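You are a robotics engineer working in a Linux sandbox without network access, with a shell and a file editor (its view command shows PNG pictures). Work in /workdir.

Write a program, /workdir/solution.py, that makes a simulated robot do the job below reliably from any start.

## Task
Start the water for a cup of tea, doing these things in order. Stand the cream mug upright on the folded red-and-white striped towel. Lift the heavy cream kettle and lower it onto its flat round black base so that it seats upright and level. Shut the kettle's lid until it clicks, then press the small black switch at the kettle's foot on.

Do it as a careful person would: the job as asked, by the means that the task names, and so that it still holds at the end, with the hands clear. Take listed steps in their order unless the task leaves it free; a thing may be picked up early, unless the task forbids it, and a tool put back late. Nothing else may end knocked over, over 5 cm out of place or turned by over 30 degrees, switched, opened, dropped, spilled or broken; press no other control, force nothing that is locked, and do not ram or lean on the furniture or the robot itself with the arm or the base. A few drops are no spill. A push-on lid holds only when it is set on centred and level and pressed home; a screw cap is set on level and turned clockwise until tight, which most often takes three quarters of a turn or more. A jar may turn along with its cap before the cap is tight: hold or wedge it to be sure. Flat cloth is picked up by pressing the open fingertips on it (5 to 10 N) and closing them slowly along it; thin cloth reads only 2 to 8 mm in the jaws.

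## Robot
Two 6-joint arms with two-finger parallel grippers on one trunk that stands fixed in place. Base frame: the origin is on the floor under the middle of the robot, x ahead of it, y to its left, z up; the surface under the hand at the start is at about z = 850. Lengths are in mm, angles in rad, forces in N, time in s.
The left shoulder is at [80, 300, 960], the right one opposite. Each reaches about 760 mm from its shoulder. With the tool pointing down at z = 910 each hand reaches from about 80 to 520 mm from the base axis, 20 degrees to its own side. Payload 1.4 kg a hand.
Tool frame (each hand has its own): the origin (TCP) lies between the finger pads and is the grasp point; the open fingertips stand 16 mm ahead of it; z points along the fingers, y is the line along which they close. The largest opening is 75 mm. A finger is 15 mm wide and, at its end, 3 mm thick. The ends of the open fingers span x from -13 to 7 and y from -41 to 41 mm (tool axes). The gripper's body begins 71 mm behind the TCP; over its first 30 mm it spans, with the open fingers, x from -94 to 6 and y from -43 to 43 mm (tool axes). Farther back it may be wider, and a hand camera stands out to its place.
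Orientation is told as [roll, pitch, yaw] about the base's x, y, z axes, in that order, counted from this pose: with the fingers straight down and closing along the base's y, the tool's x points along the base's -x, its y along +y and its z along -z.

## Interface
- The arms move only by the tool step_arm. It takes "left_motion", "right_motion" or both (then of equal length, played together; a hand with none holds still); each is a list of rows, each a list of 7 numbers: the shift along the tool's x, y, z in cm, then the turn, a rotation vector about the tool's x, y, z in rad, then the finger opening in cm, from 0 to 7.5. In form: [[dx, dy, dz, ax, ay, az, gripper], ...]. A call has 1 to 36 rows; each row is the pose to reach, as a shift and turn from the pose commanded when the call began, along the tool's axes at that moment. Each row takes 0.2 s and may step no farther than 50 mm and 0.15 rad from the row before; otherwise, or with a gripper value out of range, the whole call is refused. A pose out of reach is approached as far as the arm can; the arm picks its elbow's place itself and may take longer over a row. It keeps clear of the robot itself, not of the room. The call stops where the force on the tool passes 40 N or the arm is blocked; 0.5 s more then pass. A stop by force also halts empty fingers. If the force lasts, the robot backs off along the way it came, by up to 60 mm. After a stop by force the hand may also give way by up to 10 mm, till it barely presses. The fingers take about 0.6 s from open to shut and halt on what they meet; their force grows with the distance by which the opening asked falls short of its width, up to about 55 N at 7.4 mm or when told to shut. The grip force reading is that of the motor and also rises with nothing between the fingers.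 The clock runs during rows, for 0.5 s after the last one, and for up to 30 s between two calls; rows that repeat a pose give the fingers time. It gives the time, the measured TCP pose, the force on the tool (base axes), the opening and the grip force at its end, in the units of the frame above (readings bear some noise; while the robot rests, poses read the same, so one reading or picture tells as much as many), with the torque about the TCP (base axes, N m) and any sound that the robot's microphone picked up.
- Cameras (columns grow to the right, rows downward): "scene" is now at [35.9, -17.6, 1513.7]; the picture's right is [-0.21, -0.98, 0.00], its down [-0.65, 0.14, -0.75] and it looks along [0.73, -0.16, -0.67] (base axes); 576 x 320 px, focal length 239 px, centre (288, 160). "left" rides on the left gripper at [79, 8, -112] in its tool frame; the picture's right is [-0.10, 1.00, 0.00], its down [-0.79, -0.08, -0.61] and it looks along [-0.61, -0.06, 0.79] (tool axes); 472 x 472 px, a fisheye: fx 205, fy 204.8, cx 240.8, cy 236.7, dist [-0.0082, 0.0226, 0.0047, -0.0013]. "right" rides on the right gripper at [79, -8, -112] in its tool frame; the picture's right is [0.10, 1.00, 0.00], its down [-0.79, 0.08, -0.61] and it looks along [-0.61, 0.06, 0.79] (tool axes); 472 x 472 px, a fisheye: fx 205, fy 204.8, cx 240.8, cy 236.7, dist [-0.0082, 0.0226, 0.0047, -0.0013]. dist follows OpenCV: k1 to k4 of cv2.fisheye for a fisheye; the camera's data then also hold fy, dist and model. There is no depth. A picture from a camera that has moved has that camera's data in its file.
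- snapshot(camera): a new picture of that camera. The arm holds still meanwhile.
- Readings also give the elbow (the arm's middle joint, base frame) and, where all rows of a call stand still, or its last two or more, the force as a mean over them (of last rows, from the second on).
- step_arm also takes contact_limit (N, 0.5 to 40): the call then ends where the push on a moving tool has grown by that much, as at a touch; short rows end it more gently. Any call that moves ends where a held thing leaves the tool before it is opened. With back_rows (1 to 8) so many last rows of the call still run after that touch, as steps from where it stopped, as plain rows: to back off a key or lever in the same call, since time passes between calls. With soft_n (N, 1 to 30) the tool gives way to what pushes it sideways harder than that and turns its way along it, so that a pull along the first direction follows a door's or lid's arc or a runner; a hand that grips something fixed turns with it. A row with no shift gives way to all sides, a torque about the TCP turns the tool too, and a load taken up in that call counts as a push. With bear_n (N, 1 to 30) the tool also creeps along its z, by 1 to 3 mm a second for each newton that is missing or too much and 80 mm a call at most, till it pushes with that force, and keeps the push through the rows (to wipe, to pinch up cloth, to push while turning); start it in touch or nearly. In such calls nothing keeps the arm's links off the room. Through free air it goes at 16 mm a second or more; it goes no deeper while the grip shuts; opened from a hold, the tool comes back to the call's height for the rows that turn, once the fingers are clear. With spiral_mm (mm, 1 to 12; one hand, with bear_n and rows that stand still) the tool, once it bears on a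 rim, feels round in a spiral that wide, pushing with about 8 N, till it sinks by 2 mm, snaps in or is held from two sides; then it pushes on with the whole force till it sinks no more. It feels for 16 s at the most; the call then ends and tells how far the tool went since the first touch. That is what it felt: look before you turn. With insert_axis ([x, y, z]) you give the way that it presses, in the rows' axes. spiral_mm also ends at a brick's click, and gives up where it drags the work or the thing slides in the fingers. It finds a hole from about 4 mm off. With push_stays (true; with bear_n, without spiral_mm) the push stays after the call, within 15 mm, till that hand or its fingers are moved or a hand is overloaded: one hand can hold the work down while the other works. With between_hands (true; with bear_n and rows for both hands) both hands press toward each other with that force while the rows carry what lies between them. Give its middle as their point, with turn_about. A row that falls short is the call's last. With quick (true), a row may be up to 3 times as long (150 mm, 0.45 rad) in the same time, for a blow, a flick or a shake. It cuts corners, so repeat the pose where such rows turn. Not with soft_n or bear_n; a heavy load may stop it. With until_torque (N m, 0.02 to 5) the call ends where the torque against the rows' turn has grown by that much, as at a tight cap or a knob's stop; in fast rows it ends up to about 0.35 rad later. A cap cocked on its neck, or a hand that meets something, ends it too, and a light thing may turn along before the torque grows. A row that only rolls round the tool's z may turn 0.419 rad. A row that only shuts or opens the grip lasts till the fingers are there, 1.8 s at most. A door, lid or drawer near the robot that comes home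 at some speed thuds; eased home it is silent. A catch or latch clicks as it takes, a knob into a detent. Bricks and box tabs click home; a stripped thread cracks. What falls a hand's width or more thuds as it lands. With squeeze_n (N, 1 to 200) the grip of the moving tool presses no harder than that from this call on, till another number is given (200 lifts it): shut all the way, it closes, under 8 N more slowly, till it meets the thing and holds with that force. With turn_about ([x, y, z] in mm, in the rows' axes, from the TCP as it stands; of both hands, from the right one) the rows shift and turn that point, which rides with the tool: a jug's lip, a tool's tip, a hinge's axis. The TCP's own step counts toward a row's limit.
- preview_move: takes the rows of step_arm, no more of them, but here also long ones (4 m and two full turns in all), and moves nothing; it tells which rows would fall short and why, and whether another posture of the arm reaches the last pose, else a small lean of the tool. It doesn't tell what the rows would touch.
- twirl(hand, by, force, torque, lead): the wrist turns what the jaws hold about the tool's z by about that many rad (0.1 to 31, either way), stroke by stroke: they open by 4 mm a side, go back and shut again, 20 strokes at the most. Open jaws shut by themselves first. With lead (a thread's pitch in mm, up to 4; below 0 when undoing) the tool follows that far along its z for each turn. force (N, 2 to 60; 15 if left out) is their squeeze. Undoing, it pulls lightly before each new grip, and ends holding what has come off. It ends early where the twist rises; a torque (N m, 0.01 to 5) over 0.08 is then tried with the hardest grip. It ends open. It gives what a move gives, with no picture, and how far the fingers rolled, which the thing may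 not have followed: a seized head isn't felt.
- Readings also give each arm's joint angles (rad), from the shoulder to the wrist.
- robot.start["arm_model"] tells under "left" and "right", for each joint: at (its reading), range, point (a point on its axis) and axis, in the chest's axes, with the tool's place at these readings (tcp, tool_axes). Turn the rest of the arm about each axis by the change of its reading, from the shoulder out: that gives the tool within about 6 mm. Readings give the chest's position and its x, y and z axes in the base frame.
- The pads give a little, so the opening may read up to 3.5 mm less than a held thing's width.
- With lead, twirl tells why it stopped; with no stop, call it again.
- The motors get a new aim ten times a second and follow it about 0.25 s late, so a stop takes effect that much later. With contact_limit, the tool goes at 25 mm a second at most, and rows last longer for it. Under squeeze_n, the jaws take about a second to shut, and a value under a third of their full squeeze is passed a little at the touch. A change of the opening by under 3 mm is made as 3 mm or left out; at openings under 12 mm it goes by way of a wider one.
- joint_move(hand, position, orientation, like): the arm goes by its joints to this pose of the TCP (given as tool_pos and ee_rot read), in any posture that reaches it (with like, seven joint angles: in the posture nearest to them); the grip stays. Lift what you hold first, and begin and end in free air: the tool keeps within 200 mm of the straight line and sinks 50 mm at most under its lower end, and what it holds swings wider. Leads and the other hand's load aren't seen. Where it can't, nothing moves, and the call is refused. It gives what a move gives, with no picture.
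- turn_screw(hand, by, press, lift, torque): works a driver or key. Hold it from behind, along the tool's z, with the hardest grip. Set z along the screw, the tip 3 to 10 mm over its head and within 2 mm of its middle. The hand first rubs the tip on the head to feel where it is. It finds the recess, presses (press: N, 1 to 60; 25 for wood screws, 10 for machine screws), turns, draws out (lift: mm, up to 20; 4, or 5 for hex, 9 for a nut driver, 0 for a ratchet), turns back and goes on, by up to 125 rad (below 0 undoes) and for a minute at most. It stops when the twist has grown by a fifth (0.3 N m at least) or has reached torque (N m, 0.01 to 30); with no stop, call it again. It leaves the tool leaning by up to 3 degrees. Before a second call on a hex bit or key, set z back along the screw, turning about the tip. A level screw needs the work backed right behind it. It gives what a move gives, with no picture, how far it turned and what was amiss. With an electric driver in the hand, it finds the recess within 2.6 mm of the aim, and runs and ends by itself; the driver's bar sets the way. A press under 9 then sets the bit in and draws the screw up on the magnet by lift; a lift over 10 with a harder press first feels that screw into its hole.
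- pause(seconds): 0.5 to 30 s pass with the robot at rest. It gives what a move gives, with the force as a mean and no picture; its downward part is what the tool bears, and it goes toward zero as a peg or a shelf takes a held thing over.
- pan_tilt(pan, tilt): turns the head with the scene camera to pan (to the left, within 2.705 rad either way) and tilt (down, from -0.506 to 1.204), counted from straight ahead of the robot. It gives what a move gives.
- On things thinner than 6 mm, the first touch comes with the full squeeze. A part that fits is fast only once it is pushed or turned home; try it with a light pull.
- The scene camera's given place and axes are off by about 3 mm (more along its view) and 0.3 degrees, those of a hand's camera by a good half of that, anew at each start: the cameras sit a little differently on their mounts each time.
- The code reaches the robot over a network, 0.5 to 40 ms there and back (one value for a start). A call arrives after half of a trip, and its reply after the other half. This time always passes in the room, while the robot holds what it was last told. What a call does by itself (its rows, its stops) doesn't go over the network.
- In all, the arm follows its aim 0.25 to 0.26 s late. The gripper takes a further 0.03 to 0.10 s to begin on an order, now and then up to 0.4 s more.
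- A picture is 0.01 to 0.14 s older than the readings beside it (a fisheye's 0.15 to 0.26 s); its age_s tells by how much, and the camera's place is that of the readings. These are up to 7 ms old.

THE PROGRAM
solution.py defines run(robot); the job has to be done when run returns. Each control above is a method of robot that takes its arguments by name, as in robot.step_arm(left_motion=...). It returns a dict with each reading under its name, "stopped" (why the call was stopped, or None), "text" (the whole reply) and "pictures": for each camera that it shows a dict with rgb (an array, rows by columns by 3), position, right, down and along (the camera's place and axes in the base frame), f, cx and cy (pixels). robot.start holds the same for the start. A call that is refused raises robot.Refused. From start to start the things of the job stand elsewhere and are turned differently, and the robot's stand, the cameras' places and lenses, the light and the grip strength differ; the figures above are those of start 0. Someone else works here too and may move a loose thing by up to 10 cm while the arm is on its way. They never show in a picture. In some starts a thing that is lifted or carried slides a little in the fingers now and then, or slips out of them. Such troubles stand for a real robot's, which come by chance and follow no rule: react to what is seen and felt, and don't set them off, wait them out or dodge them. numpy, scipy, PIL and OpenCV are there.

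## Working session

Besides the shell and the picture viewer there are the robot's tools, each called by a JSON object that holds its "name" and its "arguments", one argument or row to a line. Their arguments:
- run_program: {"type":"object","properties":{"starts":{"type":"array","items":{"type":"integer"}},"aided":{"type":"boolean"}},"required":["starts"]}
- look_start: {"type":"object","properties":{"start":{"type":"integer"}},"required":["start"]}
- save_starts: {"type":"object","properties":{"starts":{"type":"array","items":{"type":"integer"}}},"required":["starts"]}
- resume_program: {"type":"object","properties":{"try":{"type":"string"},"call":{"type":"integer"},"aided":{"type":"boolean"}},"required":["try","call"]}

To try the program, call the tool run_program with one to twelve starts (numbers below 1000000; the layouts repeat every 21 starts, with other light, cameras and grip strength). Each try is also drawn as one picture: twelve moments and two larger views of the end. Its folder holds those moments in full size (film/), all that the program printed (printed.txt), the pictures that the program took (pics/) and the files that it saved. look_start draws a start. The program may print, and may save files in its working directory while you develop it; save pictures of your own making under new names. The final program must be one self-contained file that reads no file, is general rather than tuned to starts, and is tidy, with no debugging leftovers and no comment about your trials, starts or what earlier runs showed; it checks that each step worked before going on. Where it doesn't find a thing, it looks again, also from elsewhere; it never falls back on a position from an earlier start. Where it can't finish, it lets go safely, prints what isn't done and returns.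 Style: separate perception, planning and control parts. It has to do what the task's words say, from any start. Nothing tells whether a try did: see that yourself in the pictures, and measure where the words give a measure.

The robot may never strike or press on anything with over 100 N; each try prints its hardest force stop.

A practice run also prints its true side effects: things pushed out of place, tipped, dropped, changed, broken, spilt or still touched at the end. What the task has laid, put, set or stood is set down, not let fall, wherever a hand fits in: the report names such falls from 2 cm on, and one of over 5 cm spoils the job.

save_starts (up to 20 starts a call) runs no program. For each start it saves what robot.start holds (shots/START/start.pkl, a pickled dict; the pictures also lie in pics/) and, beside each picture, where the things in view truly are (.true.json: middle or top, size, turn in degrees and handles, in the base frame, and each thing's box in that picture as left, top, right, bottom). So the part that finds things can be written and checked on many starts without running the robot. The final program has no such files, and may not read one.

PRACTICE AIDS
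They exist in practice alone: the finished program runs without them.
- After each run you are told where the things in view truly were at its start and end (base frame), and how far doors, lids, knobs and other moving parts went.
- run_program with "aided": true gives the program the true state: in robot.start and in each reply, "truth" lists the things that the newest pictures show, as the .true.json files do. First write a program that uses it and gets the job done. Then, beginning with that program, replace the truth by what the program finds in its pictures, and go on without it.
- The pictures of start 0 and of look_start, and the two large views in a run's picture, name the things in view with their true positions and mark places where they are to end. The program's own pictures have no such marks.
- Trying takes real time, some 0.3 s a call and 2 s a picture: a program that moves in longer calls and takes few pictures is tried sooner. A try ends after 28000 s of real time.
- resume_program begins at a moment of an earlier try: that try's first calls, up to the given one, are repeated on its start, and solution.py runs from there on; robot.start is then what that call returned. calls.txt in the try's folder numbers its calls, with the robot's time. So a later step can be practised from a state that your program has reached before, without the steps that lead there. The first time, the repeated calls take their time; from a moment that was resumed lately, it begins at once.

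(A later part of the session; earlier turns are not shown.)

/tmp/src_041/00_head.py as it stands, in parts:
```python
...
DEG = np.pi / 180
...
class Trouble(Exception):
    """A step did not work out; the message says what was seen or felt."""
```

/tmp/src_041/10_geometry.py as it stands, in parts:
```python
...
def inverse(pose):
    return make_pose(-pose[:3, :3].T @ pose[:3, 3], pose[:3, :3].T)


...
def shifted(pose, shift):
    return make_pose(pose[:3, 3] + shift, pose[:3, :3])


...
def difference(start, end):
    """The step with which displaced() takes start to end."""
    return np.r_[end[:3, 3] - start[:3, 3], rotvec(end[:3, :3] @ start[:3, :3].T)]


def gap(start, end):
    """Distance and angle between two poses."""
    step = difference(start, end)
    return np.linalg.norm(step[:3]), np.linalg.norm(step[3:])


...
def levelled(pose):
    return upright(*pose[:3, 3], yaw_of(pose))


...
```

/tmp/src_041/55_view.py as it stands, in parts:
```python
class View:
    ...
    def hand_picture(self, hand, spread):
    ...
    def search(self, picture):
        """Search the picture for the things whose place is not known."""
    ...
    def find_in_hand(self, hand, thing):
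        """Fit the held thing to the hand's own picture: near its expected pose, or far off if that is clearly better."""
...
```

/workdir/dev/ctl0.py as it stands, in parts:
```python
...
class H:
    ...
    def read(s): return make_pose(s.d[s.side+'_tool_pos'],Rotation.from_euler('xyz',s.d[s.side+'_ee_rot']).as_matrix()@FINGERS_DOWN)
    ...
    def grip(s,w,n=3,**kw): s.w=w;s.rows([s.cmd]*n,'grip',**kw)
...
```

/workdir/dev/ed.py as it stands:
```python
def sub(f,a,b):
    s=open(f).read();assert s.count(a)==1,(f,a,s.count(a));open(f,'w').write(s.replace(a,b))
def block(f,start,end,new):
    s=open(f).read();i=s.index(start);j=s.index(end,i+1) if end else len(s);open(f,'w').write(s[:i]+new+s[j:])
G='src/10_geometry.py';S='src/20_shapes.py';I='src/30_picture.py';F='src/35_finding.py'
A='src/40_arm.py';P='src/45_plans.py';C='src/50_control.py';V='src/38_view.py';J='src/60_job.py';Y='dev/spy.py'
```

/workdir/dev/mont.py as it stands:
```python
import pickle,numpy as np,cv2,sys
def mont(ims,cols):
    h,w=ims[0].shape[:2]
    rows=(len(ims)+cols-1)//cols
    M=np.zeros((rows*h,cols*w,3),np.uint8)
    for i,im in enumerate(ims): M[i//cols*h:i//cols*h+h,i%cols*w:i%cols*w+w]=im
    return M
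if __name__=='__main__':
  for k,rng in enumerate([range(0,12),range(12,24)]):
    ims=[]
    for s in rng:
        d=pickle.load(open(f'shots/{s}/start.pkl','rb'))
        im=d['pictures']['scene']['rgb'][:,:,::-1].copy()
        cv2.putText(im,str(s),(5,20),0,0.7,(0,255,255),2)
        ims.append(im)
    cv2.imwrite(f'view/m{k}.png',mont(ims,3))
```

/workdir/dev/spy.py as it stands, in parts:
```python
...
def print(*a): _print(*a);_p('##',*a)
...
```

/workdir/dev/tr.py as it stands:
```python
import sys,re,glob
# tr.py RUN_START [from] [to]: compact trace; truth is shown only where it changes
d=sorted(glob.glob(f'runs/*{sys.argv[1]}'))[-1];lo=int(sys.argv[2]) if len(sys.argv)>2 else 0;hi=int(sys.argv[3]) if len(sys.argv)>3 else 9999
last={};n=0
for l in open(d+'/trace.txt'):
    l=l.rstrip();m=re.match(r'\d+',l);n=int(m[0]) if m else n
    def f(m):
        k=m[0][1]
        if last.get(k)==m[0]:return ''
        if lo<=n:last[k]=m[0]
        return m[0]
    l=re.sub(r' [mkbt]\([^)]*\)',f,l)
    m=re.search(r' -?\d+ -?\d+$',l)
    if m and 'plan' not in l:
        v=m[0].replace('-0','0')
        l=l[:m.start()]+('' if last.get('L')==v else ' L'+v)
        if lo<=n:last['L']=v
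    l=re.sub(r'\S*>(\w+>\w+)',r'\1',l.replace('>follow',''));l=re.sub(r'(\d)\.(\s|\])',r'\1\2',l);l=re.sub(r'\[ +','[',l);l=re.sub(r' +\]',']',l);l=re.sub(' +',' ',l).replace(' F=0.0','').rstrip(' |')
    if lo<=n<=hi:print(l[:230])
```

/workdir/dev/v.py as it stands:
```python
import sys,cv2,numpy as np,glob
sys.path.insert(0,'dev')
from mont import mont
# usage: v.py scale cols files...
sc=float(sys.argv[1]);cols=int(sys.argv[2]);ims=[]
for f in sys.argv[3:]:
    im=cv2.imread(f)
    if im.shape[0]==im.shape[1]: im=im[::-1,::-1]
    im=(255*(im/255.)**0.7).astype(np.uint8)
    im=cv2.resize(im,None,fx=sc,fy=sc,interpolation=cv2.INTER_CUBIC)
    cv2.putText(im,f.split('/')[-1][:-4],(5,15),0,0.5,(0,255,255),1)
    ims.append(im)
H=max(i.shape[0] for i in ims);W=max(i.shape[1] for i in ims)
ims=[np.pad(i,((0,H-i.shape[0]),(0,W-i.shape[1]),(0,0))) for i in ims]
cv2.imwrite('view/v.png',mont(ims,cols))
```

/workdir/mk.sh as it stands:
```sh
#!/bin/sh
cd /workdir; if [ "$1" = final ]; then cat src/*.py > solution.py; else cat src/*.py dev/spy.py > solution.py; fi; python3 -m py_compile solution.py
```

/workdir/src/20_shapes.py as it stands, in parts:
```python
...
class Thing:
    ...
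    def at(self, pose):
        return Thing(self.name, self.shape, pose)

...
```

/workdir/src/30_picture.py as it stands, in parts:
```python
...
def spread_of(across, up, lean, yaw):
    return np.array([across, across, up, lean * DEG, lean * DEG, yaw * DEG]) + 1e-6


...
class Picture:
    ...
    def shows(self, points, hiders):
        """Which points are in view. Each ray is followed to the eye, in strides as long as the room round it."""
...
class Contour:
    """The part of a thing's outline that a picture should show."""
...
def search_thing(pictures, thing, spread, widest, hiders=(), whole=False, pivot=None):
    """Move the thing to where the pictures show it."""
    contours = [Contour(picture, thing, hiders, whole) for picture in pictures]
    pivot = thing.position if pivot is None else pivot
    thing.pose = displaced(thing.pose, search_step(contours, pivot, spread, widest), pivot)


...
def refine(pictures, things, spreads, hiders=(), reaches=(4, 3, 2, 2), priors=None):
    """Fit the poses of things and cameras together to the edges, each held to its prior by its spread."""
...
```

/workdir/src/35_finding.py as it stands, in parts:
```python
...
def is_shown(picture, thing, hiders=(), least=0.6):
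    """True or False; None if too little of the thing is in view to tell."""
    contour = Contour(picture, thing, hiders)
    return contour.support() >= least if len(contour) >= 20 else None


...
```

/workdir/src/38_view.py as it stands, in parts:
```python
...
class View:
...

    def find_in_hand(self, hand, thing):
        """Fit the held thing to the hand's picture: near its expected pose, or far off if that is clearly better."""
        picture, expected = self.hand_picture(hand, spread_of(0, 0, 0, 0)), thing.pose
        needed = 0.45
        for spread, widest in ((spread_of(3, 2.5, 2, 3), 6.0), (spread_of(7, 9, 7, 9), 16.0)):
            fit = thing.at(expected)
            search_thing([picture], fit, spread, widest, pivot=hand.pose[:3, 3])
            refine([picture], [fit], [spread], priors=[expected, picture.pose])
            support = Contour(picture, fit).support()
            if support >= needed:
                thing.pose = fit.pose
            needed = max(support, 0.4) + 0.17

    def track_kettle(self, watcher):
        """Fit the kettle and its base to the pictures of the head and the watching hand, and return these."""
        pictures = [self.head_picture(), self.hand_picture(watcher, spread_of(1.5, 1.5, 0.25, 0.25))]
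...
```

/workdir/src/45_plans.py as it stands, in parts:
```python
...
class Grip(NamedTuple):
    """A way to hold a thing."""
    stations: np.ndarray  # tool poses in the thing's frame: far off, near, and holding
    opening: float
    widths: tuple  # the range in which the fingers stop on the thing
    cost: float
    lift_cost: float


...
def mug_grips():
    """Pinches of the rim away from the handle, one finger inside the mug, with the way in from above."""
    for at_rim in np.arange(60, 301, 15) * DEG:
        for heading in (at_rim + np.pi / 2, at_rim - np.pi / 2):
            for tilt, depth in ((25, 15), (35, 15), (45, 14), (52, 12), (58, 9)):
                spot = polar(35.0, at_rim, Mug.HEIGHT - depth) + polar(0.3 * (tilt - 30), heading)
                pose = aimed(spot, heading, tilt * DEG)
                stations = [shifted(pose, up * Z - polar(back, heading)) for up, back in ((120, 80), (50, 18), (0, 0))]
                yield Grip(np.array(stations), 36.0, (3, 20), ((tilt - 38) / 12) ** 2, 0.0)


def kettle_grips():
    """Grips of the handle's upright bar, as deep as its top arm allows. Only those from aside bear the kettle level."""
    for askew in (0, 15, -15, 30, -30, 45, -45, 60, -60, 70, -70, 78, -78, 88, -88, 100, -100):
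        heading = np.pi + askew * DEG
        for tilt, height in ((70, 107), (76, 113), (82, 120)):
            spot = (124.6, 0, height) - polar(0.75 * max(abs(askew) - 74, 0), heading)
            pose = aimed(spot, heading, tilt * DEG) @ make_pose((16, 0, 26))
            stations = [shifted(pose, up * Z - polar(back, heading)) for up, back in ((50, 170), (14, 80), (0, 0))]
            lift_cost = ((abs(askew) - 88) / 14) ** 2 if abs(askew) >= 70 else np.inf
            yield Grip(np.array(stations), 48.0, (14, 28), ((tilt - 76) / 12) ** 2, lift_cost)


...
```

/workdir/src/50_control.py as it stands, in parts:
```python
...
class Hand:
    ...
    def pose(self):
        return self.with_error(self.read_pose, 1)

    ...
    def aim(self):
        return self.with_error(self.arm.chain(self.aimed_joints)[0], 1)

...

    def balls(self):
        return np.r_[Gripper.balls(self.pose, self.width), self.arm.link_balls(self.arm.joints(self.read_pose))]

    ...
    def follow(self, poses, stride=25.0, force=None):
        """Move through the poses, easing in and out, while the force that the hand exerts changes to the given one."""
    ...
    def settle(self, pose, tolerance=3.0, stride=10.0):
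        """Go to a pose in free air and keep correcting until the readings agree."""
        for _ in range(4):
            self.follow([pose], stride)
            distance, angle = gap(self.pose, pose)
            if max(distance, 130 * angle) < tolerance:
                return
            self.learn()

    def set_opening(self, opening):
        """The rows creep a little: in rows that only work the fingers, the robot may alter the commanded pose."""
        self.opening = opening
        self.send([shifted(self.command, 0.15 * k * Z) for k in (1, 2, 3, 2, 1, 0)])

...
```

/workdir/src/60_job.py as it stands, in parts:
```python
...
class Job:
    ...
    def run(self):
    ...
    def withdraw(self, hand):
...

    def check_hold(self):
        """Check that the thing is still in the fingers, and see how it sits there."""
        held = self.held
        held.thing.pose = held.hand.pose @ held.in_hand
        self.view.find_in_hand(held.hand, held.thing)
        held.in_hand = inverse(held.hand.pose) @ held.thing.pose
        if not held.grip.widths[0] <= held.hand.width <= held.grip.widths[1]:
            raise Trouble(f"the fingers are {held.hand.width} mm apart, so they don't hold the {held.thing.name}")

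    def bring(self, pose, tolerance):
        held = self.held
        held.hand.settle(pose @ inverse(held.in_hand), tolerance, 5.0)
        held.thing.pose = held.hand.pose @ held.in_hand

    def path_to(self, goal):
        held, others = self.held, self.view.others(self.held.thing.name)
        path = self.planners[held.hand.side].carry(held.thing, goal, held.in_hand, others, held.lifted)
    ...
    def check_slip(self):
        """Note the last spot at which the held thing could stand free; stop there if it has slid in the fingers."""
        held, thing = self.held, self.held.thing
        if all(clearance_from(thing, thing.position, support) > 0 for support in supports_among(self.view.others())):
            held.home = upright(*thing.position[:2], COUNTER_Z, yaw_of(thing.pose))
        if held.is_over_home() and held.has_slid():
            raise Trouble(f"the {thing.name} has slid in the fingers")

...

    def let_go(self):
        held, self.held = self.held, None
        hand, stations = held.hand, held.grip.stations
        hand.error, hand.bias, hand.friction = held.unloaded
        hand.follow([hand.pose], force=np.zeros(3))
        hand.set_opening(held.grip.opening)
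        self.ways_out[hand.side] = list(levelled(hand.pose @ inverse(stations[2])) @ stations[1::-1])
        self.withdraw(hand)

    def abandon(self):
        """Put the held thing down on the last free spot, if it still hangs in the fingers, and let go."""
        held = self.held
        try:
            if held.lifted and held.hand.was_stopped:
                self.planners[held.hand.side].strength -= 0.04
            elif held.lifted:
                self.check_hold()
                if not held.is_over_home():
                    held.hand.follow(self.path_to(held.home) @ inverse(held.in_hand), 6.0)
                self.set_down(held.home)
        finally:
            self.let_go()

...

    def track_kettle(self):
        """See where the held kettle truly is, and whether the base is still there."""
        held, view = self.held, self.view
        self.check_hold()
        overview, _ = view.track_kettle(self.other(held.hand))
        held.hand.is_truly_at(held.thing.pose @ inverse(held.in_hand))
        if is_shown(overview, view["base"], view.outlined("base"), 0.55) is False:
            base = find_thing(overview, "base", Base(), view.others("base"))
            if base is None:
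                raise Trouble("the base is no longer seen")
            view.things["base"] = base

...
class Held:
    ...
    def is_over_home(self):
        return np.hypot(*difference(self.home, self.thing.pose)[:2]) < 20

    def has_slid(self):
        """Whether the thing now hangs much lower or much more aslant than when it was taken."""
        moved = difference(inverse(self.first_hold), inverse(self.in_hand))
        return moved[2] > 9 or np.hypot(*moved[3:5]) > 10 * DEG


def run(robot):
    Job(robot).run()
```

```bash
cd /workdir && python3 dev/tr.py 042_start71 88 131 | cut -c1-190; python3 dev/v.py 0.8 3 runs/042_start71/fit106.jpg runs/042_start71/fit108.jpg runs/042_start71/fit114.jpg runs/042_start71/fit115.jpg runs/042_start71/fit116.jpg runs/042_start71/fit121.jpg 2>&1 | tail -1; ls runs/042_start71 | grep fit1[01]
```

```text
88 159s r2 take_hold>settle p=[535 -198 948] off=[1.5 0.6 0.9][0 -0.3 0] w=47.7 m(485,276,867 y126 t0) k(589,-61,850 y-89 t0) b(621,-294) t(496,279) L 82 0
89 162s r15 take_hold>settle p=[610 -180 934] off=[-1.5 0.8 1][0.1 0 -0.2] w=47.7 k(592,-61,850 y-87 t0)
90 align right True err [-0.2 -1.3 -4.8][1 0.3 0.1] kettle(596,-59,850 y-86 t0.0) b27/35 k54/70
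91 164s r3 take_hold>settle p=[617 -181 933] off=[-1.8 -1.7 0][0.3 0.4 -0.2] w=47.7 k(595,-60,850 y-84 t0)
92 166s r6 take_hold>set_opening p=[619 -182 934] off=[-0.6 -3.2 0.4][-2.4 -0.5 0.9] w=21.7 k(595,-59,850 y-83 t0)
93 inhand kettle(601,-58,851 y-89 t0.6) slid [-0.8 0.7 0.2][-0.3 -0.5 2.4] k39/61
94 169s r13 seat_kettle>lift p=[620 -182 940] off=[1.4 0.5 6.2][0.2 -0.9 0.1] F=11.2 w=21.7 k(596,-59,850 y-83 t0)
95 172s r14 seat_kettle>lift p=[620 -181 959] off=[0.9 1.1 -2.3][0.7 -0.3 -0.3] F=14.0 w=21.7 k(596,-59,867 y-83 t1)
96 174s r5 bring>settle p=[618 -181 958] off=[-1.1 0.4 -3.9][0.2 0.6 -0.1] F=13.4 w=21.7 k(594,-59,863 y-83 t2)
97 inhand kettle(599,-58,874 y-84 t0.6) slid [1 -10.3 -0.3][0.1 0.3 -4.8] k48/62
99 track kettle(598,-58,867 y-84 t1.9) base(628,-293,850 y0 t0.0) b9/9 k128/133 m48/56 ; b30/38 k95/106 m37/43
100 178s r14 seat_kettle>carry p=[614 -230 967] off=[2.3 1.3 1.4][0.4 -0.4 -0] F=13.4 w=21.7 k(599,-108,883 y-88 t0)
101 inhand kettle(606,-106,885 y-88 t0.9) slid [0.6 -11.1 -0.6][-0.3 0.3 -5.2] k52/62
102 181s r13 seat_kettle>carry p=[608 -279 974] off=[2.5 1.3 2.5][0.4 -0.5 0.1] F=13.4 w=21.7 k(603,-155,890 y-92 t0)
103 inhand kettle(610,-154,891 y-93 t0.3) slid [1.1 -9.7 -0.4][0.1 0.4 -4.4] k51/61
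104 184s r13 seat_kettle>carry p=[608 -322 1007] off=[5.3 8 35.4][1.6 -5.3 1.4] F=13.4 w=22.3 k(625,-202,867 y-104 t11) b(622,-297) L 3 0
105 inhand kettle(621,-195,928 y-95 t5.5) slid [1.1 -9.7 -0.4][0.1 0.4 -4.4] k5/61
106 188s r13 seat_kettle>carry p=[604 -362 1003] off=[6.8 15.3 31.2][2.7 -5.1 2.9] F=13.4 w=22.3 k(627,-240,867 y-106 t12) b(623,-298)
107 inhand kettle(611,-239,882 y-106 t12.1) slid [-2 -14.4 39.2][16.3 4.5 3.5] k46/63
108 193s r22 seat_kettle>carry p=[596 -398 1041] off=[6.2 13.4 29.8][3.5 -4.6 2.7] F=13.4 w=22.9 k(630,-283,856 y-114 t22) b(624,-298)
109 inhand kettle(630,-271,928 y-102 t5.8) slid [-2 -14.4 39.2][16.3 4.5 3.5] k18/63
110 195s r5 bring>settle p=[596 -398 1041] off=[6.2 13.3 29.8][3.4 -4.7 2.6] F=13.4 w=22.9
111 196s r3 bring>settle p=[595 -399 1039] off=[5.1 12.2 28.1][3.2 -4.8 2.5] F=11.4 w=22.9 k(629,-283,856 y-114 t22)
112 197s r2 bring>settle p=[595 -400 1038] off=[5.1 11.4 26.8][3.2 -4.6 2.3] F=9.4 w=22.9
113 198s r2 bring>settle p=[592 -405 1032] off=[2.5 6.1 21.4][3.1 -4 1.3] F=7.4 w=22.9 k(627,-287,858 y-114 t21)
114 inhand kettle(628,-280,918 y-104 t5.1) slid [-2 -14.4 39.2][16.3 4.5 3.5] k14/63
116 track kettle(613,-285,905 y-113 t6.8) base(630,-297,850 y0 t0.0) b38/42 k97/146 m49/56 ; b53/58 k57/140 m24/44
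117 202s r15 bring>settle p=[598 -417 1020] off=[-1.2 -2.1 14.2][-1.1 -1.5 0.2] F=5.4 w=22.9 k(633,-309,865 y-104 t11)
118 203s r2 bring>settle p=[598 -416 1017] off=[-2 -1.1 11.5][-1.1 -2.2 0] F=5.0 w=22.9 k(633,-309,864 y-104 t11)
119 204s r2 bring>settle p=[600 -415 1018] off=[0.3 -0.8 11.8][-1.1 -1.9 0.6] F=3.6 w=22.9 k(634,-309,864 y-104 t11)
120 205s r2 bring>settle p=[600 -415 1017] off=[0.2 -0.1 11.2][-1.1 -1.9 0.5] F=2.7 w=22.9
121 inhand kettle(633,-298,893 y-105 t2.0) slid [-2 -14.4 39.2][16.3 4.5 3.5] k12/63
123 track kettle(625,-304,880 y-104 t9.2) base(631,-298,850 y0 t0.0) b38/41 k134/143 m48/56 ; b46/46 k90/129 m24/44
124 208s r11 bring>settle p=[599 -419 992] off=[-0.9 -3.3 -13.7][-1.5 2.1 -0.3] F=1.7 w=22.9 k(630,-304,863 y-106 t2)
125 209s r2 bring>settle p=[600 -419 995] off=[0.1 -3.3 -11.2][-1.3 2.2 -0.7] F=3.5 w=22.9 k(631,-305,863 y-106 t2)
126 210s r2 bring>settle p=[602 -420 995] off=[1.9 -4.5 -11.2][-0.5 2.5 -0.8] F=5.3 w=22.9 k(632,-306,862 y-106 t3)
127 211s r2 bring>settle p=[602 -421 994] off=[2 -5.6 -11.9][0.3 2.6 -1.6] F=7.3 w=22.9 k(632,-307,861 y-106 t4)
128 inhand kettle(630,-303,871 y-107 t2.7) slid [-2 -14.4 39.2][16.3 4.5 3.5] k12/63
130 track kettle(636,-301,871 y-107 t3.1) base(631,-298,850 y0 t0.0) b38/41 k130/142 m48/56 ; b43/43 k89/127 m26/44
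131 214s r8 seat_kettle>set_down p=[605 -423 987] off=[4.4 -7.7 1.5][2.6 1.6 -2.8] F=9.1 w=22.9 k(632,-307,860 y-107 t4)
AttributeError: 'NoneType' object has no attribute 'shape'
fit101.jpg
fit103.jpg
fit105.jpg
fit107.jpg
fit109.jpg
fit114.jpg
fit115.jpg
fit116.jpg
```

```bash
cd /workdir && cat > dev/slides.py <<'E'
import re,glob,sys,numpy as np
offs={'mug':[],'kettle':[]};sup={'mug':[],'kettle':[]}
for r in sys.argv[1:]:
  for d in sorted(glob.glob(f'runs/{r}_*')):
    try:L=open(d+'/trace.txt').read().split('\n')
    except:continue
    last=None;pz=0
    for l in L:
        m=re.search(r'(\w+)>follow p=.* off=\[(.*?)\]\[(.*?)\] F=(\S+) w=(\S+)',l)
        if m:last=(m[1],float(m[2].split()[2]),m[4],m[5])
        if 'left the tool' in l and not l.startswith('##'):print(d[5:],l.split()[0],'OUT',last)
        m=re.search(r'(\d+) +inhand (\w+).* slid \[(.*?)\]\[(.*?)\] .(\d+)/(\d+)',l)
        if m:
            s=int(m[5])/int(m[6]);z=float(m[3].split()[2]);a=np.hypot(*map(float,m[4].split()[:2]))
            t=re.search(m[2][0]+r'\(\d+,-?\d+,(\d+) y-?\d+ t(\d+)\)',l.split('|')[1])
            if s<.45 or abs(z-pz)>5 and z>5 or abs(last[1])>9:print(d[5:],m[1],m[2],f"sup{s:.2f} z{z} a{a:.0f}",last,t.groups() if t else '')
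            else:offs[m[2]].append(last[1]);sup[m[2]].append(s)
            pz=z
for k in offs:print(k,np.percentile(offs[k],[0,1,50,99,100]),np.percentile(sup[k],[0,1,10,50]).round(2))
E
python3 dev/slides.py 036 037 038 040 041 042
```

```text
036_start9 61 mug sup0.77 z23.4 a2 ('carry', 4.8, '2.6', '4.0') ('849', '2')
036_start9 86 mug sup0.85 z18.7 a3 ('carry', 4.7, '3.0', '4.9') ('847', '3')
037_start12 121 OUT ('carry', 154.1, '13.5', '0.0')
037_start13 160 OUT ('carry', 111.7, '13.5', '0.0')
037_start14 111 kettle sup0.92 z-0.8 a1 ('slide', 9.6, '3.5', '21.2') ('850', '0')
038_start12 21 mug sup0.80 z5.5 a3 ('settle', -0.3, '3.2', '5.6') ('859', '5')
038_start12 52 mug sup0.80 z24.3 a8 ('settle', 7.4, '-0.4', '3.1') ('847', '7')
038_start12 54 mug sup0.59 z24.2 a8 ('carry', -17.8, '-0.8', '3.1') ('849', '3')
038_start12 55 mug sup0.62 z24.1 a9 ('carry', -17.8, '-0.8', '3.1') ('849', '3')
038_start12 75 OUT ('lift', 17.4, '3.0', '0.0')
038_start4 144 OUT ('carry', 185.1, '13.3', '0.0')
040_start10 56 OUT ('carry', 20.3, '2.5', '0.0')
040_start10 155 kettle sup0.85 z1.2 a3 ('carry', 10.8, '13.6', '20.2') ('893', '1')
040_start10 157 kettle sup0.75 z1.7 a3 ('carry', 12.5, '13.6', '20.2') ('895', '1')
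040_start10 202 kettle sup0.62 z-0.0 a0 ('settle', -12.9, '13.4', '21.2') ('866', '2')
040_start10 320 kettle sup0.75 z-0.5 a1 ('settle', -13.2, '13.5', '22.1') ('869', '1')
040_start37 75 kettle sup0.78 z7.0 a3 ('carry', 6.3, '13.4', '21.1') ('888', '2')
041_start46 74 kettle sup0.66 z0.9 a1 ('carry', 10.3, '14.2', '21.0') ('894', '1')
041_start46 76 kettle sup0.65 z1.4 a1 ('carry', 13.5, '14.2', '21.0') ('896', '1')
041_start46 94 kettle sup0.59 z2.0 a1 ('settle', -10.9, '13.4', '21.0') ('868', '1')
041_start47 110 kettle sup0.19 z-0.2 a0 ('carry', 33.1, '13.5', '23.2') ('870', '4')
041_start47 112 kettle sup0.62 z21.8 a1 ('carry', 32.6, '13.5', '23.2') ('870', '4')
041_start47 114 kettle sup0.74 z46.5 a2 ('carry', 11.2, '13.5', '23.2') ('874', '1')
042_start56 103 kettle sup0.93 z-0.4 a1 ('slide', 10.4, '3.5', '20.6') ('850', '0')
042_start71 105 kettle sup0.08 z-0.4 a0 ('carry', 35.4, '13.4', '22.3') ('867', '11')
042_start71 107 kettle sup0.73 z39.2 a17 ('carry', 31.2, '13.4', '22.3') ('867', '12')
042_start71 109 kettle sup0.29 z39.2 a17 ('carry', 29.8, '13.4', '22.9') ('856', '22')
042_start71 114 kettle sup0.22 z39.2 a17 ('settle', 21.4, '7.4', '22.9') ('858', '21')
042_start71 121 kettle sup0.19 z39.2 a17 ('settle', 11.2, '2.7', '22.9') ('864', '11')
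042_start71 128 kettle sup0.19 z39.2 a17 ('settle', -11.9, '7.3', '22.9') ('861', '4')
mug [-6.6   -4.347 -0.1    3.9    7.6  ] [0.5  0.57 0.66 0.79]
kettle [-7.5   -4.277  1.     6.877  8.4  ] [0.49 0.62 0.68 0.78]
```

```bash
cd /workdir && python3 dev/tr.py 041_start47 104 146 | cut -c1-170; cat dev/x_slip.py; cat dev/mkresume.py | head -40; cat dev/x_res.py
```

```text
104 inhand kettle(558,42,880 y-63 t0.4) slid [-0.1 1.4 0.2][0.2 -0.1 0.4] k45/54 | m(574,392,867 y131 t0) k(566,36,870 y-62 t1) b(697,-123) t(571,411) L 82 0
106 track kettle(559,39,871 y-63 t0.7) base(691,-118,850 y0 t0.0) b15/16 k114/131 m61/68 ; b0/24 k76/86 m54/61
107 186s r14 seat_kettle>carry p=[639 -113 977] off=[-0.5 1.7 3][0.5 -0.4 -0.5] F=13.5 w=22.0 k(596,0,890 y-69 t0)
108 inhand kettle(591,2,891 y-71 t0.5) slid [-0.1 3.9 -0.2][0.2 0.3 1.5] k47/54
109 189s r13 seat_kettle>carry p=[664 -143 1006] off=[5.4 15.6 33.1][4.6 -4.5 1.3] F=13.5 w=23.2 k(611,-40,870 y-52 t4) b(698,-124) L 3 0
110 inhand kettle(630,-19,928 y-75 t6.5) slid [-0.1 3.9 -0.2][0.2 0.3 1.5] k10/53
111 192s r12 seat_kettle>carry p=[679 -189 1006] off=[3.4 13.7 32.6][4 -4.7 1] F=13.5 w=23.2 k(639,-79,870 y-60 t4) b(697,-125)
112 inhand kettle(648,-68,903 y-64 t7.0) slid [-4 -16.5 21.8][-0.8 0.5 -16.4] k29/47
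113 198s r24 seat_kettle>carry p=[673 -238 1006] off=[2.3 2.6 11.2][1.5 -2.4 -0.3] F=13.5 w=23.2 k(684,-120,874 y-86 t1)
114 inhand kettle(686,-119,876 y-86 t3.2) slid [-6.5 -17.2 46.5][-1.6 1.3 -20.4] k35/47
115 200s r9 bring>settle p=[673 -236 1033] off=[3 1.5 13.2][1.4 -3 -0.2] F=13.5 w=23.2 k(692,-118,900 y-90 t2)
116 202s r5 bring>settle p=[672 -236 1022] off=[1.4 1.8 2.5][0.6 -0.8 -0.1] F=12.3 w=23.2 k(689,-120,887 y-90 t3)
117 inhand kettle(686,-117,892 y-90 t1.3) slid [-7 -17.4 46.8][-1.6 1 -20.7] k38/47
119 track kettle(678,-114,895 y-91 t1.9) base(691,-120,850 y0 t0.0) b32/37 k100/113 m63/68 ; b42/46 k90/105 m48/61
120 204s r7 bring>settle p=[679 -234 1016] off=[1.4 2.6 0.6][0.5 -0.3 0] F=12.3 w=23.2 k(699,-120,878 y-89 t1)
121 206s r5 bring>settle p=[679 -236 1011] off=[0.8 0.9 -3.8][0.2 -0.2 0.1] F=12.3 w=23.2 k(699,-123,874 y-89 t1)
122 207s r2 bring>settle p=[677 -239 1010] off=[-1.3 -2.2 -5][-0.4 0.8 -0.4] F=11.9 w=23.2 k(696,-125,870 y-89 t2)
123 208s r5 bring>settle p=[679 -235 1017] off=[1.4 1.5 1.9][0.1 -0.2 0] F=12.1 w=23.2 k(700,-124,880 y-89 t1)
124 inhand kettle(692,-118,885 y-90 t0.1) slid [-6.9 -17.5 46.7][-1.4 1 -20.7] k38/47
126 track kettle(693,-118,883 y-90 t0.1) base(691,-120,850 y0 t0.0) b32/37 k99/111 m63/68 ; b42/43 k89/107 m48/61
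127 210s r5 bring>settle p=[680 -237 1013] off=[1.5 0.5 -1.9][0.1 -0.2 0.1] F=12.2 w=23.2 k(699,-124,878 y-89 t1)
128 212s r5 bring>settle p=[678 -237 1014] off=[-0.1 0.2 -1.5][-0.1 0.1 0.1] F=12.0 w=23.2 k(697,-125,878 y-89 t1)
129 inhand kettle(690,-120,882 y-90 t0.3) slid [-7 -17.7 46.3][-1.1 1.1 -20.7] k37/47
131 track kettle(690,-119,881 y-90 t0.2) base(691,-120,850 y0 t0.0) b32/37 k100/110 m63/68 ; b41/42 k88/106 m42/61
132 216s r12 seat_kettle>set_down p=[678 -237 999] off=[0.5 -0.2 3.9][0.3 -0.3 -0.1] F=12.0 w=23.2 k(698,-125,865 y-89 t1)
133 219s r14 seat_kettle>set_down p=[677 -238 989] off=[-0.7 -1 -5.4][-1.2 1.1 0.5] w=23.0 k(699,-125,866 y-89 t0)
134 220s r2 seat_kettle>let_go p=[678 -240 995] off=[-0.1 0.8 -0.6][-0.7 0.1 0.3] w=22.8
135 222s r6 let_go>set_opening p=[677 -243 994] off=[-1.4 -1.6 -2][-1 0.6 -0.3] w=47.7 k(700,-125,866 y-88 t0)
136 225s r15 let_go>withdraw p=[602 -220 985] off=[0.2 1.9 -3][-0.2 0.4 0.2] w=47.7
137 227s r8 let_go>withdraw p=[516 -191 1034] off=[0.1 2.2 1.2][-0 -0.3 -0.1] w=47.7
139 track kettle(695,-120,866 y-89 t0.9) base(691,-120,850 y0 t0.0) b27/29 k88/99 m62/68 ; b39/43 k97/110 m45/61
140 seat [4.8 0.8] d=4.8 dz=-0.4 leanrise=1.1 t0.8 b40/43 k112/128 true [2.9 0.5] t0 z964.0
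141 233s l22 rest>travel p=[273 512 1071] off=[0.8 -0.5 1.4][0.6 -0.7 0.1] w=74.9
142 237s r19 rest>travel p=[273 -510 1073] off=[0.8 2.1 2.8][-0.3 -0.2 0.6] w=47.7
143 survey towel(562,408,850 y0 t0.0) base(691,-120,850 y0 t0.0) kettle(692,-118,867 y-88 t0.0) mug(569,396,867 y131 t0.0) b39/43 k153/161 m61/68
144 243s r19 approach>travel p=[568 -241 1130] off=[1.1 1.2 -1.6][-0.3 0.2 0.2] w=0.0
145 align right True err [-5.9 0.1 -16.9][0.2 3 1.1] kettle(693,-118,867 y-87 t0.0) b4/4 k86/93
146 246s r11 shut_lid>settle p=[654 -217 1133] off=[0.2 1.3 0.9][-0.1 -0.2 0] w=0.0
import numpy as np,time
from scipy.spatial.transform import Rotation
def run(robot):
    r=robot.start;R=Rotation.from_euler('xyz',r['left_ee_rot']).as_matrix()@np.diag([-1.,1,-1]);last=[None]
    def show(tag,r):
        m=[t for t in r.get('truth',[]) if t['name']=='mug']
        s=f"{m[0]['centre']} y{m[0]['yaw']} t{m[0]['tilt']}" if m else str(list(r))[:200]
        s+=f" w{r.get('left_width')} g{r.get('left_gripper_force')} {r.get('left_tool_pos')} {r.get('stopped') or ''} {r.get('heard','')}"
        print(tag,r.get('time_s'),s)
    show('s',r)
    for k in range(16):
        d=R.T@np.array([-.15,1.,0])
        r=robot.step_arm(left_motion=[[*d,0,0,0,0]]);show('m',r)
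        if r['left_width']<2: break
    for k in range(2): show('p',robot.pause(seconds=0.5))
from lib import *
st=pickle.load(open('shots/0/start.pkl','rb'))
log=pickle.load(open('runs/010_start0/log.pkl','rb'))
print('ARM=',{k:st[k] for k in('arm_model','chest position')})
print('CMD=np.array(',log[-1]['cmd'].tolist(),')')
print('MOUNT=np.array(',mount_of(st,'right').tolist(),')')
import pickle
np.set_printoptions(suppress=True,precision=1,linewidth=200)
def hand_at(robot,s,side):
    now=dict(robot.start);link=Link(robot);link.readings=pickle.load(open(f'/workdir/shots/{s}/start.pkl','rb'))
    h=Hand(link,side);link.readings.update(now);h.start_afresh(h.read_pose);h.opening=0.0 if h.width<30 else min(h.width,75);return h
def lag(h,tag=''):
    c=h.command;r=h.link.readings;d,a=gap(c,h.read_pose)
    print(tag,f'F{h.force[2]:.1f} lag {d:.0f} {a/DEG:.0f}',np.degrees(h.arm.joints(c)-h.arm.joints(h.read_pose)),'z',round(h.read_pose[2,3]),np.round(r[h.side+'_contact_force']))
def torques(h):
    r=h.link.readings;pose,pts,ax=h.arm.chain(h.arm.joints(h.read_pose));F=np.array(r[h.side+'_contact_force']);T=np.array(r[h.side+'_ft_torque'])*1e3
    return ((np.cross(pose[:3,3]-pts,F)+T)*ax).sum(-1)/1e3
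```

```bash
cd /workdir && python3 - <<'E'
exec(open('dev/ed.py').read())
block(V,'    def find_in_hand(','    def track_kettle(','''    def find_in_hand(self, hand, thing):
        """Fit the held thing near its expected pose, or far off if that is clearly better; tell whether it shows."""
        picture, expected = self.hand_picture(hand, spread_of(0, 0, 0, 0)), thing.pose
        needed = 0.45
        for spread, widest in ((spread_of(3, 2.5, 2, 3), 6.0), (spread_of(7, 9, 7, 9), 16.0)):
            fit = thing.at(expected)
            search_thing([picture], fit, spread, widest, pivot=hand.pose[:3, 3])
            refine([picture], [fit], [spread], priors=[expected, picture.pose])
            support = Contour(picture, fit).support()
            if support >= needed:
                thing.pose = fit.pose
            needed = max(support, 0.4) + 0.17
        return is_shown(picture, thing, least=0.3) is not False

''')
sub(C,'''    def set_opening(self, opening):''','''    def give_way(self):
        """Stop exerting force, and let whatever the hand holds lead it until that rests."""
        for _ in range(5):
            self.follow([self.pose], force=np.zeros(3))
            if self.is_near(self.aim, 4.0):
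                return

    def set_opening(self, opening):''')
sub(C,'''            distance, angle = gap(self.pose, pose)
            if max(distance, 130 * angle) < tolerance:
                return
''','''            if self.is_near(pose, tolerance):
                return
''')
sub(C,'''    def balls(self):''','''    def is_near(self, pose, tolerance):
        distance, angle = gap(self.pose, pose)
        return max(distance, 130 * angle) < tolerance

    def balls(self):''')
block(J,'    def check_hold(','    def bring(','''    def check_hold(self):
        """Check that the thing still hangs safely in the fingers, and see how it sits there."""
        held, hand, thing = self.held, self.held.hand, self.held.thing
        thing.pose = hand.pose @ held.in_hand
        seen = self.view.find_in_hand(hand, thing)
        held.in_hand = inverse(hand.pose) @ thing.pose
        faults = {f"the fingers are {hand.width} mm apart": not held.grip.widths[0] <= hand.width <= held.grip.widths[1],
                  "the load on the hand has dropped": held.lifted and hand.pose[2, 3] - hand.aim[2, 3] > 24,
                  "the hand's camera doesn't show it there": not seen,
                  "it has slid far down": held.lifted and held.slip()[0] > held.grip.leeway}
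        for fault, found in faults.items():
            if found:
                held.lifted = False
                raise Trouble(f"the {thing.name} is not held safely: {fault}")

''')
block(J,'    def let_go(','    def abandon(','''    def let_go(self):
        held, self.held = self.held, None
        hand, stations = held.hand, held.grip.stations
        hand.error, hand.bias, hand.friction = held.unloaded
        hand.give_way()
        hand.set_opening(held.grip.opening)
        far, near, holding = levelled(hand.pose @ inverse(stations[2])) @ stations
        self.ways_out[hand.side] = [shifted(pose, (hand.pose - holding)[:3, 3]) for pose in (near, far)]
        self.withdraw(hand)

''')
block(J,'    def has_slid(','def run(robot)','''    def slip(self):
        """How much lower and how much more aslant the thing now hangs than when it was taken."""
        moved = difference(inverse(self.first_hold), inverse(self.in_hand))
        return np.array([moved[2], np.hypot(*moved[3:5])])


''')
sub(J,"held.is_over_home() and held.has_slid():","held.is_over_home() and any(held.slip() > (9, 10 * DEG)):")
sub(P,'''    cost: float
    lift_cost''','''    leeway: float  # how far the thing may slide down in this grip and still be carried
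    cost: float
    lift_cost''')
sub(P,"36.0, (3, 20), ","36.0, (3, 20), 26.0, ")
sub(P,"48.0, (14, 28), ","48.0, (14, 28), 20.0, ")
E
./mk.sh; awk 'length>120{print FILENAME":"FNR": "$0}' src/*.py
```

```text
src/60_job.py:165:         faults = {f"the fingers are {hand.width} mm apart": not held.grip.widths[0] <= hand.width <= held.grip.widths[1],
```

{"name": "run_program", "arguments": {
  "starts": [47,71,12,4],
  "aided": true
}}

```text
start 47: the program ran to its end; ended at 290 s after 175 calls; force stops 0; side effects: none; picture: runs/043_start47/film.png
truly, at the start (base frame, mm): mug middle [496.0, -100.0, 897.0], turned 78.0 degrees; folded tea towel middle [571.0, 411.0, 858.0], turned -84.0 degrees; kettle middle [626.0, 149.0, 948.0], turned -72.0 degrees; kettle base top [697.0, -123.0, 867.0], turned 0.0 degrees; kettle lid middle [633.0, 129.0, 1106.0], turned to 81.9 degrees (shut 0.0, open 82.0); kettle switch middle [542.0, 96.0, 872.0], turned to -0.0 degrees (shut 0.0, open 14.0); tasting counter fifth bay top drawer middle [562.0, 180.0, 706.0], slid to -0.0 (shut 0.0, open 336.0); wooden spoon middle [498.0, -549.0, 858.0], turned -90.0 degrees; tasting bowl middle [494.0, 606.0, 878.0], turned 0.0 degrees; kettle base middle [697.0, -123.0, 861.0], turned -90.0 degrees; rice cooker heat dial middle [778.0, 272.0, 902.0], turned to 210.0 degrees (shut 210.0, open 0.0); tasting counter fifth bay middle drawer middle [555.0, 180.0, 501.0], slid to 0.0 (shut 0.0, open 336.0); tasting counter sixth door middle [429.0, -414.0, 461.0], turned to 0.0 degrees (shut 0.0, open 92.0)
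truly, at the end (base frame, mm): mug middle [563.0, 406.0, 914.0], turned 130.0 degrees; folded tea towel middle [571.0, 411.0, 858.0], turned -84.0 degrees; kettle middle [698.0, -155.0, 964.0], turned -90.0 degrees; kettle lid middle [698.0, -127.0, 1065.0], turned to -0.0 degrees (shut 0.0, open 82.0); kettle switch middle [602.0, -179.0, 879.0], turned to 14.0 degrees (shut 0.0, open 14.0); tasting bowl middle [494.0, 606.0, 878.0], turned 0.0 degrees; wooden spoon middle [498.0, -549.0, 858.0], turned -90.0 degrees; tasting bowl middle [494.0, 746.0, 878.0], turned 0.0 degrees
truly, parts that move: kettle lid turns from 0 (shut) to 82 (open) degrees: 81.9 at the start, -0 to 81.9 on the way, -0 at the end; kettle switch turns from 0 (shut) to 14 (open) degrees: -0 at the start, -0 to 14 on the way, 14 at the end; tasting counter fifth bay top drawer slides from 0 (shut) to 336 (open) mm: -0 at the start, -0 to -0 on the way, -0 at the end; rice cooker heat dial turns from 210 (shut) to 0 (open) degrees: 210 at the start, 210 to 210 on the way, 210 at the end; tasting counter fifth bay middle drawer slides from 0 (shut) to 336 (open) mm: 0 at the start, 0 to 0 on the way, 0 at the end; tasting counter sixth door turns from 0 (shut) to 92 (open) degrees: 0 at the start, 0 to 0 on the way, 0 at the end; food steamer heat dial turns from 210 (shut) to 0 (open) degrees: 210 at the start, 210 to 210 on the way, 210 at the end; blender speed dial turns from 0 (shut) to 120 (open) degrees: 0 at the start, 0 to 0 on the way, 0 at the end
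Done: the mug stands on the towel; the kettle sits on its base; the lid is shut; the switch is on.
cpu 24s

start 71: the program ran to its end; ended at 215 s after 113 calls; force stops 0; side effects: none; picture: runs/043_start71/film.png
truly, at the start (base frame, mm): mug middle [445.0, -119.0, 897.0], turned 88.0 degrees; folded tea towel middle [496.0, 279.0, 858.0], turned 155.0 degrees; kettle middle [696.0, -19.0, 948.0], turned -75.0 degrees; kettle base top [621.0, -294.0, 867.0], turned -93.0 degrees; kettle lid middle [702.0, -39.0, 1106.0], turned to 81.9 degrees (shut 0.0, open 82.0); kettle switch middle [609.0, -67.0, 872.0], turned to -0.0 degrees (shut 0.0, open 14.0); wooden spoon middle [487.0, -390.0, 858.0], turned -89.0 degrees; kettle base middle [621.0, -294.0, 861.0], turned 177.0 degrees; tasting counter fifth bay top drawer middle [534.0, 341.0, 706.0], slid to -0.0 (shut 0.0, open 336.0); tasting bowl middle [463.0, 529.0, 878.0], turned 1.0 degrees; tasting bowl middle [459.0, 669.0, 878.0], turned 1.0 degrees; rice cooker heat dial middle [748.0, 437.0, 902.0], turned to 210.0 degrees (shut 210.0, open 0.0); tasting counter fifth bay middle drawer middle [527.0, 341.0, 501.0], slid to 0.0 (shut 0.0, open 336.0); tasting counter sixth door middle [414.0, -256.0, 461.0], turned to 0.0 degrees (shut 0.0, open 92.0)
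truly, at the end (base frame, mm): mug middle [479.0, 293.0, 914.0], turned 113.0 degrees; folded tea towel middle [496.0, 279.0, 858.0], turned 155.0 degrees; kettle middle [623.0, -93.0, 948.0], turned -29.0 degrees; kettle base top [621.0, -294.0, 867.0], turned -93.0 degrees; kettle lid middle [599.0, -78.0, 1052.0], turned to 2.9 degrees (shut 0.0, open 82.0); kettle switch middle [597.0, -188.0, 872.0], turned to 0.0 degrees (shut 0.0, open 14.0); tasting bowl middle [463.0, 529.0, 878.0], turned 1.0 degrees; tasting bowl middle [459.0, 669.0, 878.0], turned 1.0 degrees; wooden spoon middle [487.0, -390.0, 858.0], turned -89.0 degrees; tasting bowl middle [456.0, 809.0, 878.0], turned 1.0 degrees
truly, parts that move: kettle lid turns from 0 (shut) to 82 (open) degrees: 81.9 at the start, 2.9 to 82 on the way, 2.9 at the end; kettle switch turns from 0 (shut) to 14 (open) degrees: -0 at the start, -0 to -0 on the way, 0 at the end; tasting counter fifth bay top drawer slides from 0 (shut) to 336 (open) mm: -0 at the start, -0 to -0 on the way, -0 at the end; rice cooker heat dial turns from 210 (shut) to 0 (open) degrees: 210 at the start, 210 to 210 on the way, 210 at the end; tasting counter fifth bay middle drawer slides from 0 (shut) to 336 (open) mm: 0 at the start, 0 to 0 on the way, 0 at the end; tasting counter sixth door turns from 0 (shut) to 92 (open) degrees: 0 at the start, 0 to 0 on the way, 0 at the end; blender speed dial turns from 0 (shut) to 120 (open) degrees: 0 at the start, 0 to 0 on the way, 0 at the end
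Trouble before the kettle sits on its base: the kettle is not held safely: the load on the hand has dropped.
Trouble before the kettle sits on its base: no hand can take the kettle to the base.
Trouble before the kettle sits on its base: no hand can take the kettle to the base.
Trouble before the kettle sits on its base: no hand can take the kettle to the base.
Trouble before the kettle sits on its base: no hand can take the kettle to the base.
Trouble before the kettle sits on its base: no hand can take the kettle to the base.
Trouble before the kettle sits on its base: no hand can take the kettle to the base.
Not done: the kettle sits on its base; the lid is shut; the switch is on.
cpu 40s

start 12: the program ran to its end; ended at 412 s after 244 calls; force stops 0; side effects: none; picture: runs/043_start12/film.png
truly, at the start (base frame, mm): mug middle [496.0, -180.0, 897.0], turned 108.0 degrees; folded tea towel middle [601.0, 135.0, 858.0], turned -125.0 degrees; kettle middle [678.0, -114.0, 948.0], turned -106.0 degrees; kettle lid middle [673.0, -135.0, 1106.0], turned to 81.9 degrees (shut 0.0, open 82.0); kettle switch middle [579.0, -111.0, 872.0], turned to -0.0 degrees (shut 0.0, open 14.0); tasting bowl middle [469.0, 410.0, 878.0], turned 0.0 degrees; tasting counter fifth bay top drawer middle [535.0, 209.0, 706.0], slid to -0.0 (shut 0.0, open 336.0); wooden spoon middle [469.0, -520.0, 858.0], turned -90.0 degrees; tasting bowl middle [469.0, 550.0, 878.0], turned 0.0 degrees; kettle base middle [649.0, -434.0, 861.0], turned -76.0 degrees; rice cooker heat dial middle [752.0, 300.0, 902.0], turned to 210.0 degrees (shut 210.0, open 0.0); tasting bowl middle [469.0, 690.0, 878.0], turned 0.0 degrees; tasting counter fifth bay middle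 drawer middle [528.0, 209.0, 501.0], slid to 0.0 (shut 0.0, open 336.0); tasting counter sixth door middle [400.0, -384.0, 461.0], turned to 0.0 degrees (shut 0.0, open 92.0)
truly, at the end (base frame, mm): mug middle [582.0, 157.0, 914.0], turned 122.0 degrees; folded tea towel middle [601.0, 135.0, 858.0], turned -125.0 degrees; kettle middle [642.0, -464.0, 964.0], turned -105.0 degrees; kettle lid middle [649.0, -437.0, 1065.0], turned to -0.0 degrees (shut 0.0, open 82.0); kettle switch middle [543.0, -463.0, 879.0], turned to 14.0 degrees (shut 0.0, open 14.0); tasting bowl middle [469.0, 550.0, 878.0], turned 0.0 degrees; wooden spoon middle [469.0, -520.0, 858.0], turned -90.0 degrees; tasting bowl middle [469.0, 410.0, 878.0], turned 0.0 degrees; tasting bowl middle [469.0, 690.0, 878.0], turned 0.0 degrees; tasting bowl middle [469.0, 830.0, 878.0], turned 0.0 degrees; kettle base middle [649.0, -434.0, 861.0], turned -76.0 degrees
truly, parts that move: kettle lid turns from 0 (shut) to 82 (open) degrees: 81.9 at the start, -0 to 81.9 on the way, -0 at the end; kettle switch turns from 0 (shut) to 14 (open) degrees: -0 at the start, -0 to 14 on the way, 14 at the end; tasting counter fifth bay top drawer slides from 0 (shut) to 336 (open) mm: -0 at the start, -0 to -0 on the way, -0 at the end; rice cooker heat dial turns from 210 (shut) to 0 (open) degrees: 210 at the start, 210 to 210 on the way, 210 at the end; tasting counter fifth bay middle drawer slides from 0 (shut) to 336 (open) mm: 0 at the start, 0 to 0 on the way, 0 at the end; tasting counter sixth door turns from 0 (shut) to 92 (open) degrees: 0 at the start, 0 to 0 on the way, 0 at the end; blender speed dial turns from 0 (shut) to 120 (open) degrees: 0 at the start, 0 to 0 on the way, 0 at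 the end
Trouble before the kettle sits on its base: the right arm was stopped: stopped in row 7 (right hand): the held thing left the tool; the commanded pose is now the measured one.
Done: the mug stands on the towel; the kettle sits on its base; the lid is shut; the switch is on.
cpu 40s

start 4: the program ran to its end; ended at 277 s after 160 calls; force stops 0; side effects: none; picture: runs/043_start4/film.png
truly, at the start (base frame, mm): mug middle [453.0, 159.0, 897.0], turned 81.0 degrees; folded tea towel middle [518.0, 453.0, 858.0], turned -75.0 degrees; kettle middle [647.0, 175.0, 948.0], turned -83.0 degrees; kettle base top [664.0, -83.0, 867.0], turned 104.0 degrees; kettle lid middle [650.0, 153.0, 1106.0], turned to 81.9 degrees (shut 0.0, open 82.0); kettle switch middle [554.0, 139.0, 872.0], turned to -0.0 degrees (shut 0.0, open 14.0); tasting counter fifth bay top drawer middle [538.0, 294.0, 706.0], slid to -0.0 (shut 0.0, open 336.0); wooden spoon middle [560.0, -438.0, 858.0], turned -83.0 degrees; kettle base middle [664.0, -83.0, 861.0], turned 14.0 degrees; tasting bowl middle [424.0, 683.0, 878.0], turned 7.0 degrees; tasting counter fifth bay middle drawer middle [531.0, 293.0, 501.0], slid to 0.0 (shut 0.0, open 336.0); tasting counter sixth door middle [475.0, -311.0, 461.0], turned to 0.0 degrees (shut 0.0, open 92.0)
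truly, at the end (base frame, mm): mug middle [516.0, 453.0, 914.0], turned 114.0 degrees; folded tea towel middle [519.0, 453.0, 858.0], turned -75.0 degrees; kettle middle [674.0, -115.0, 964.0], turned -74.0 degrees; kettle lid middle [667.0, -88.0, 1065.0], turned to -0.0 degrees (shut 0.0, open 82.0); kettle switch middle [588.0, -164.0, 879.0], turned to 14.0 degrees (shut 0.0, open 14.0); tasting bowl middle [424.0, 683.0, 878.0], turned 7.0 degrees; wooden spoon middle [560.0, -438.0, 858.0], turned -83.0 degrees
truly, parts that move: kettle lid turns from 0 (shut) to 82 (open) degrees: 81.9 at the start, -0 to 82 on the way, -0 at the end; kettle switch turns from 0 (shut) to 14 (open) degrees: -0 at the start, -0 to 14 on the way, 14 at the end; tasting counter fifth bay top drawer slides from 0 (shut) to 336 (open) mm: -0 at the start, -0 to -0 on the way, -0 at the end; tasting counter fifth bay middle drawer slides from 0 (shut) to 336 (open) mm: 0 at the start, 0 to 0 on the way, 0 at the end; tasting counter sixth door turns from 0 (shut) to 92 (open) degrees: 0 at the start, 0 to 0 on the way, 0 at the end; rice cooker heat dial turns from 210 (shut) to 0 (open) degrees: 210 at the start, 210 to 210 on the way, 210 at the end; blender speed dial turns from 0 (shut) to 120 (open) degrees: 0 at the start, 0 to 0 on the way, 0 at the end
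Done: the mug stands on the towel; the kettle sits on its base; the lid is shut; the switch is on.
cpu 24s
```

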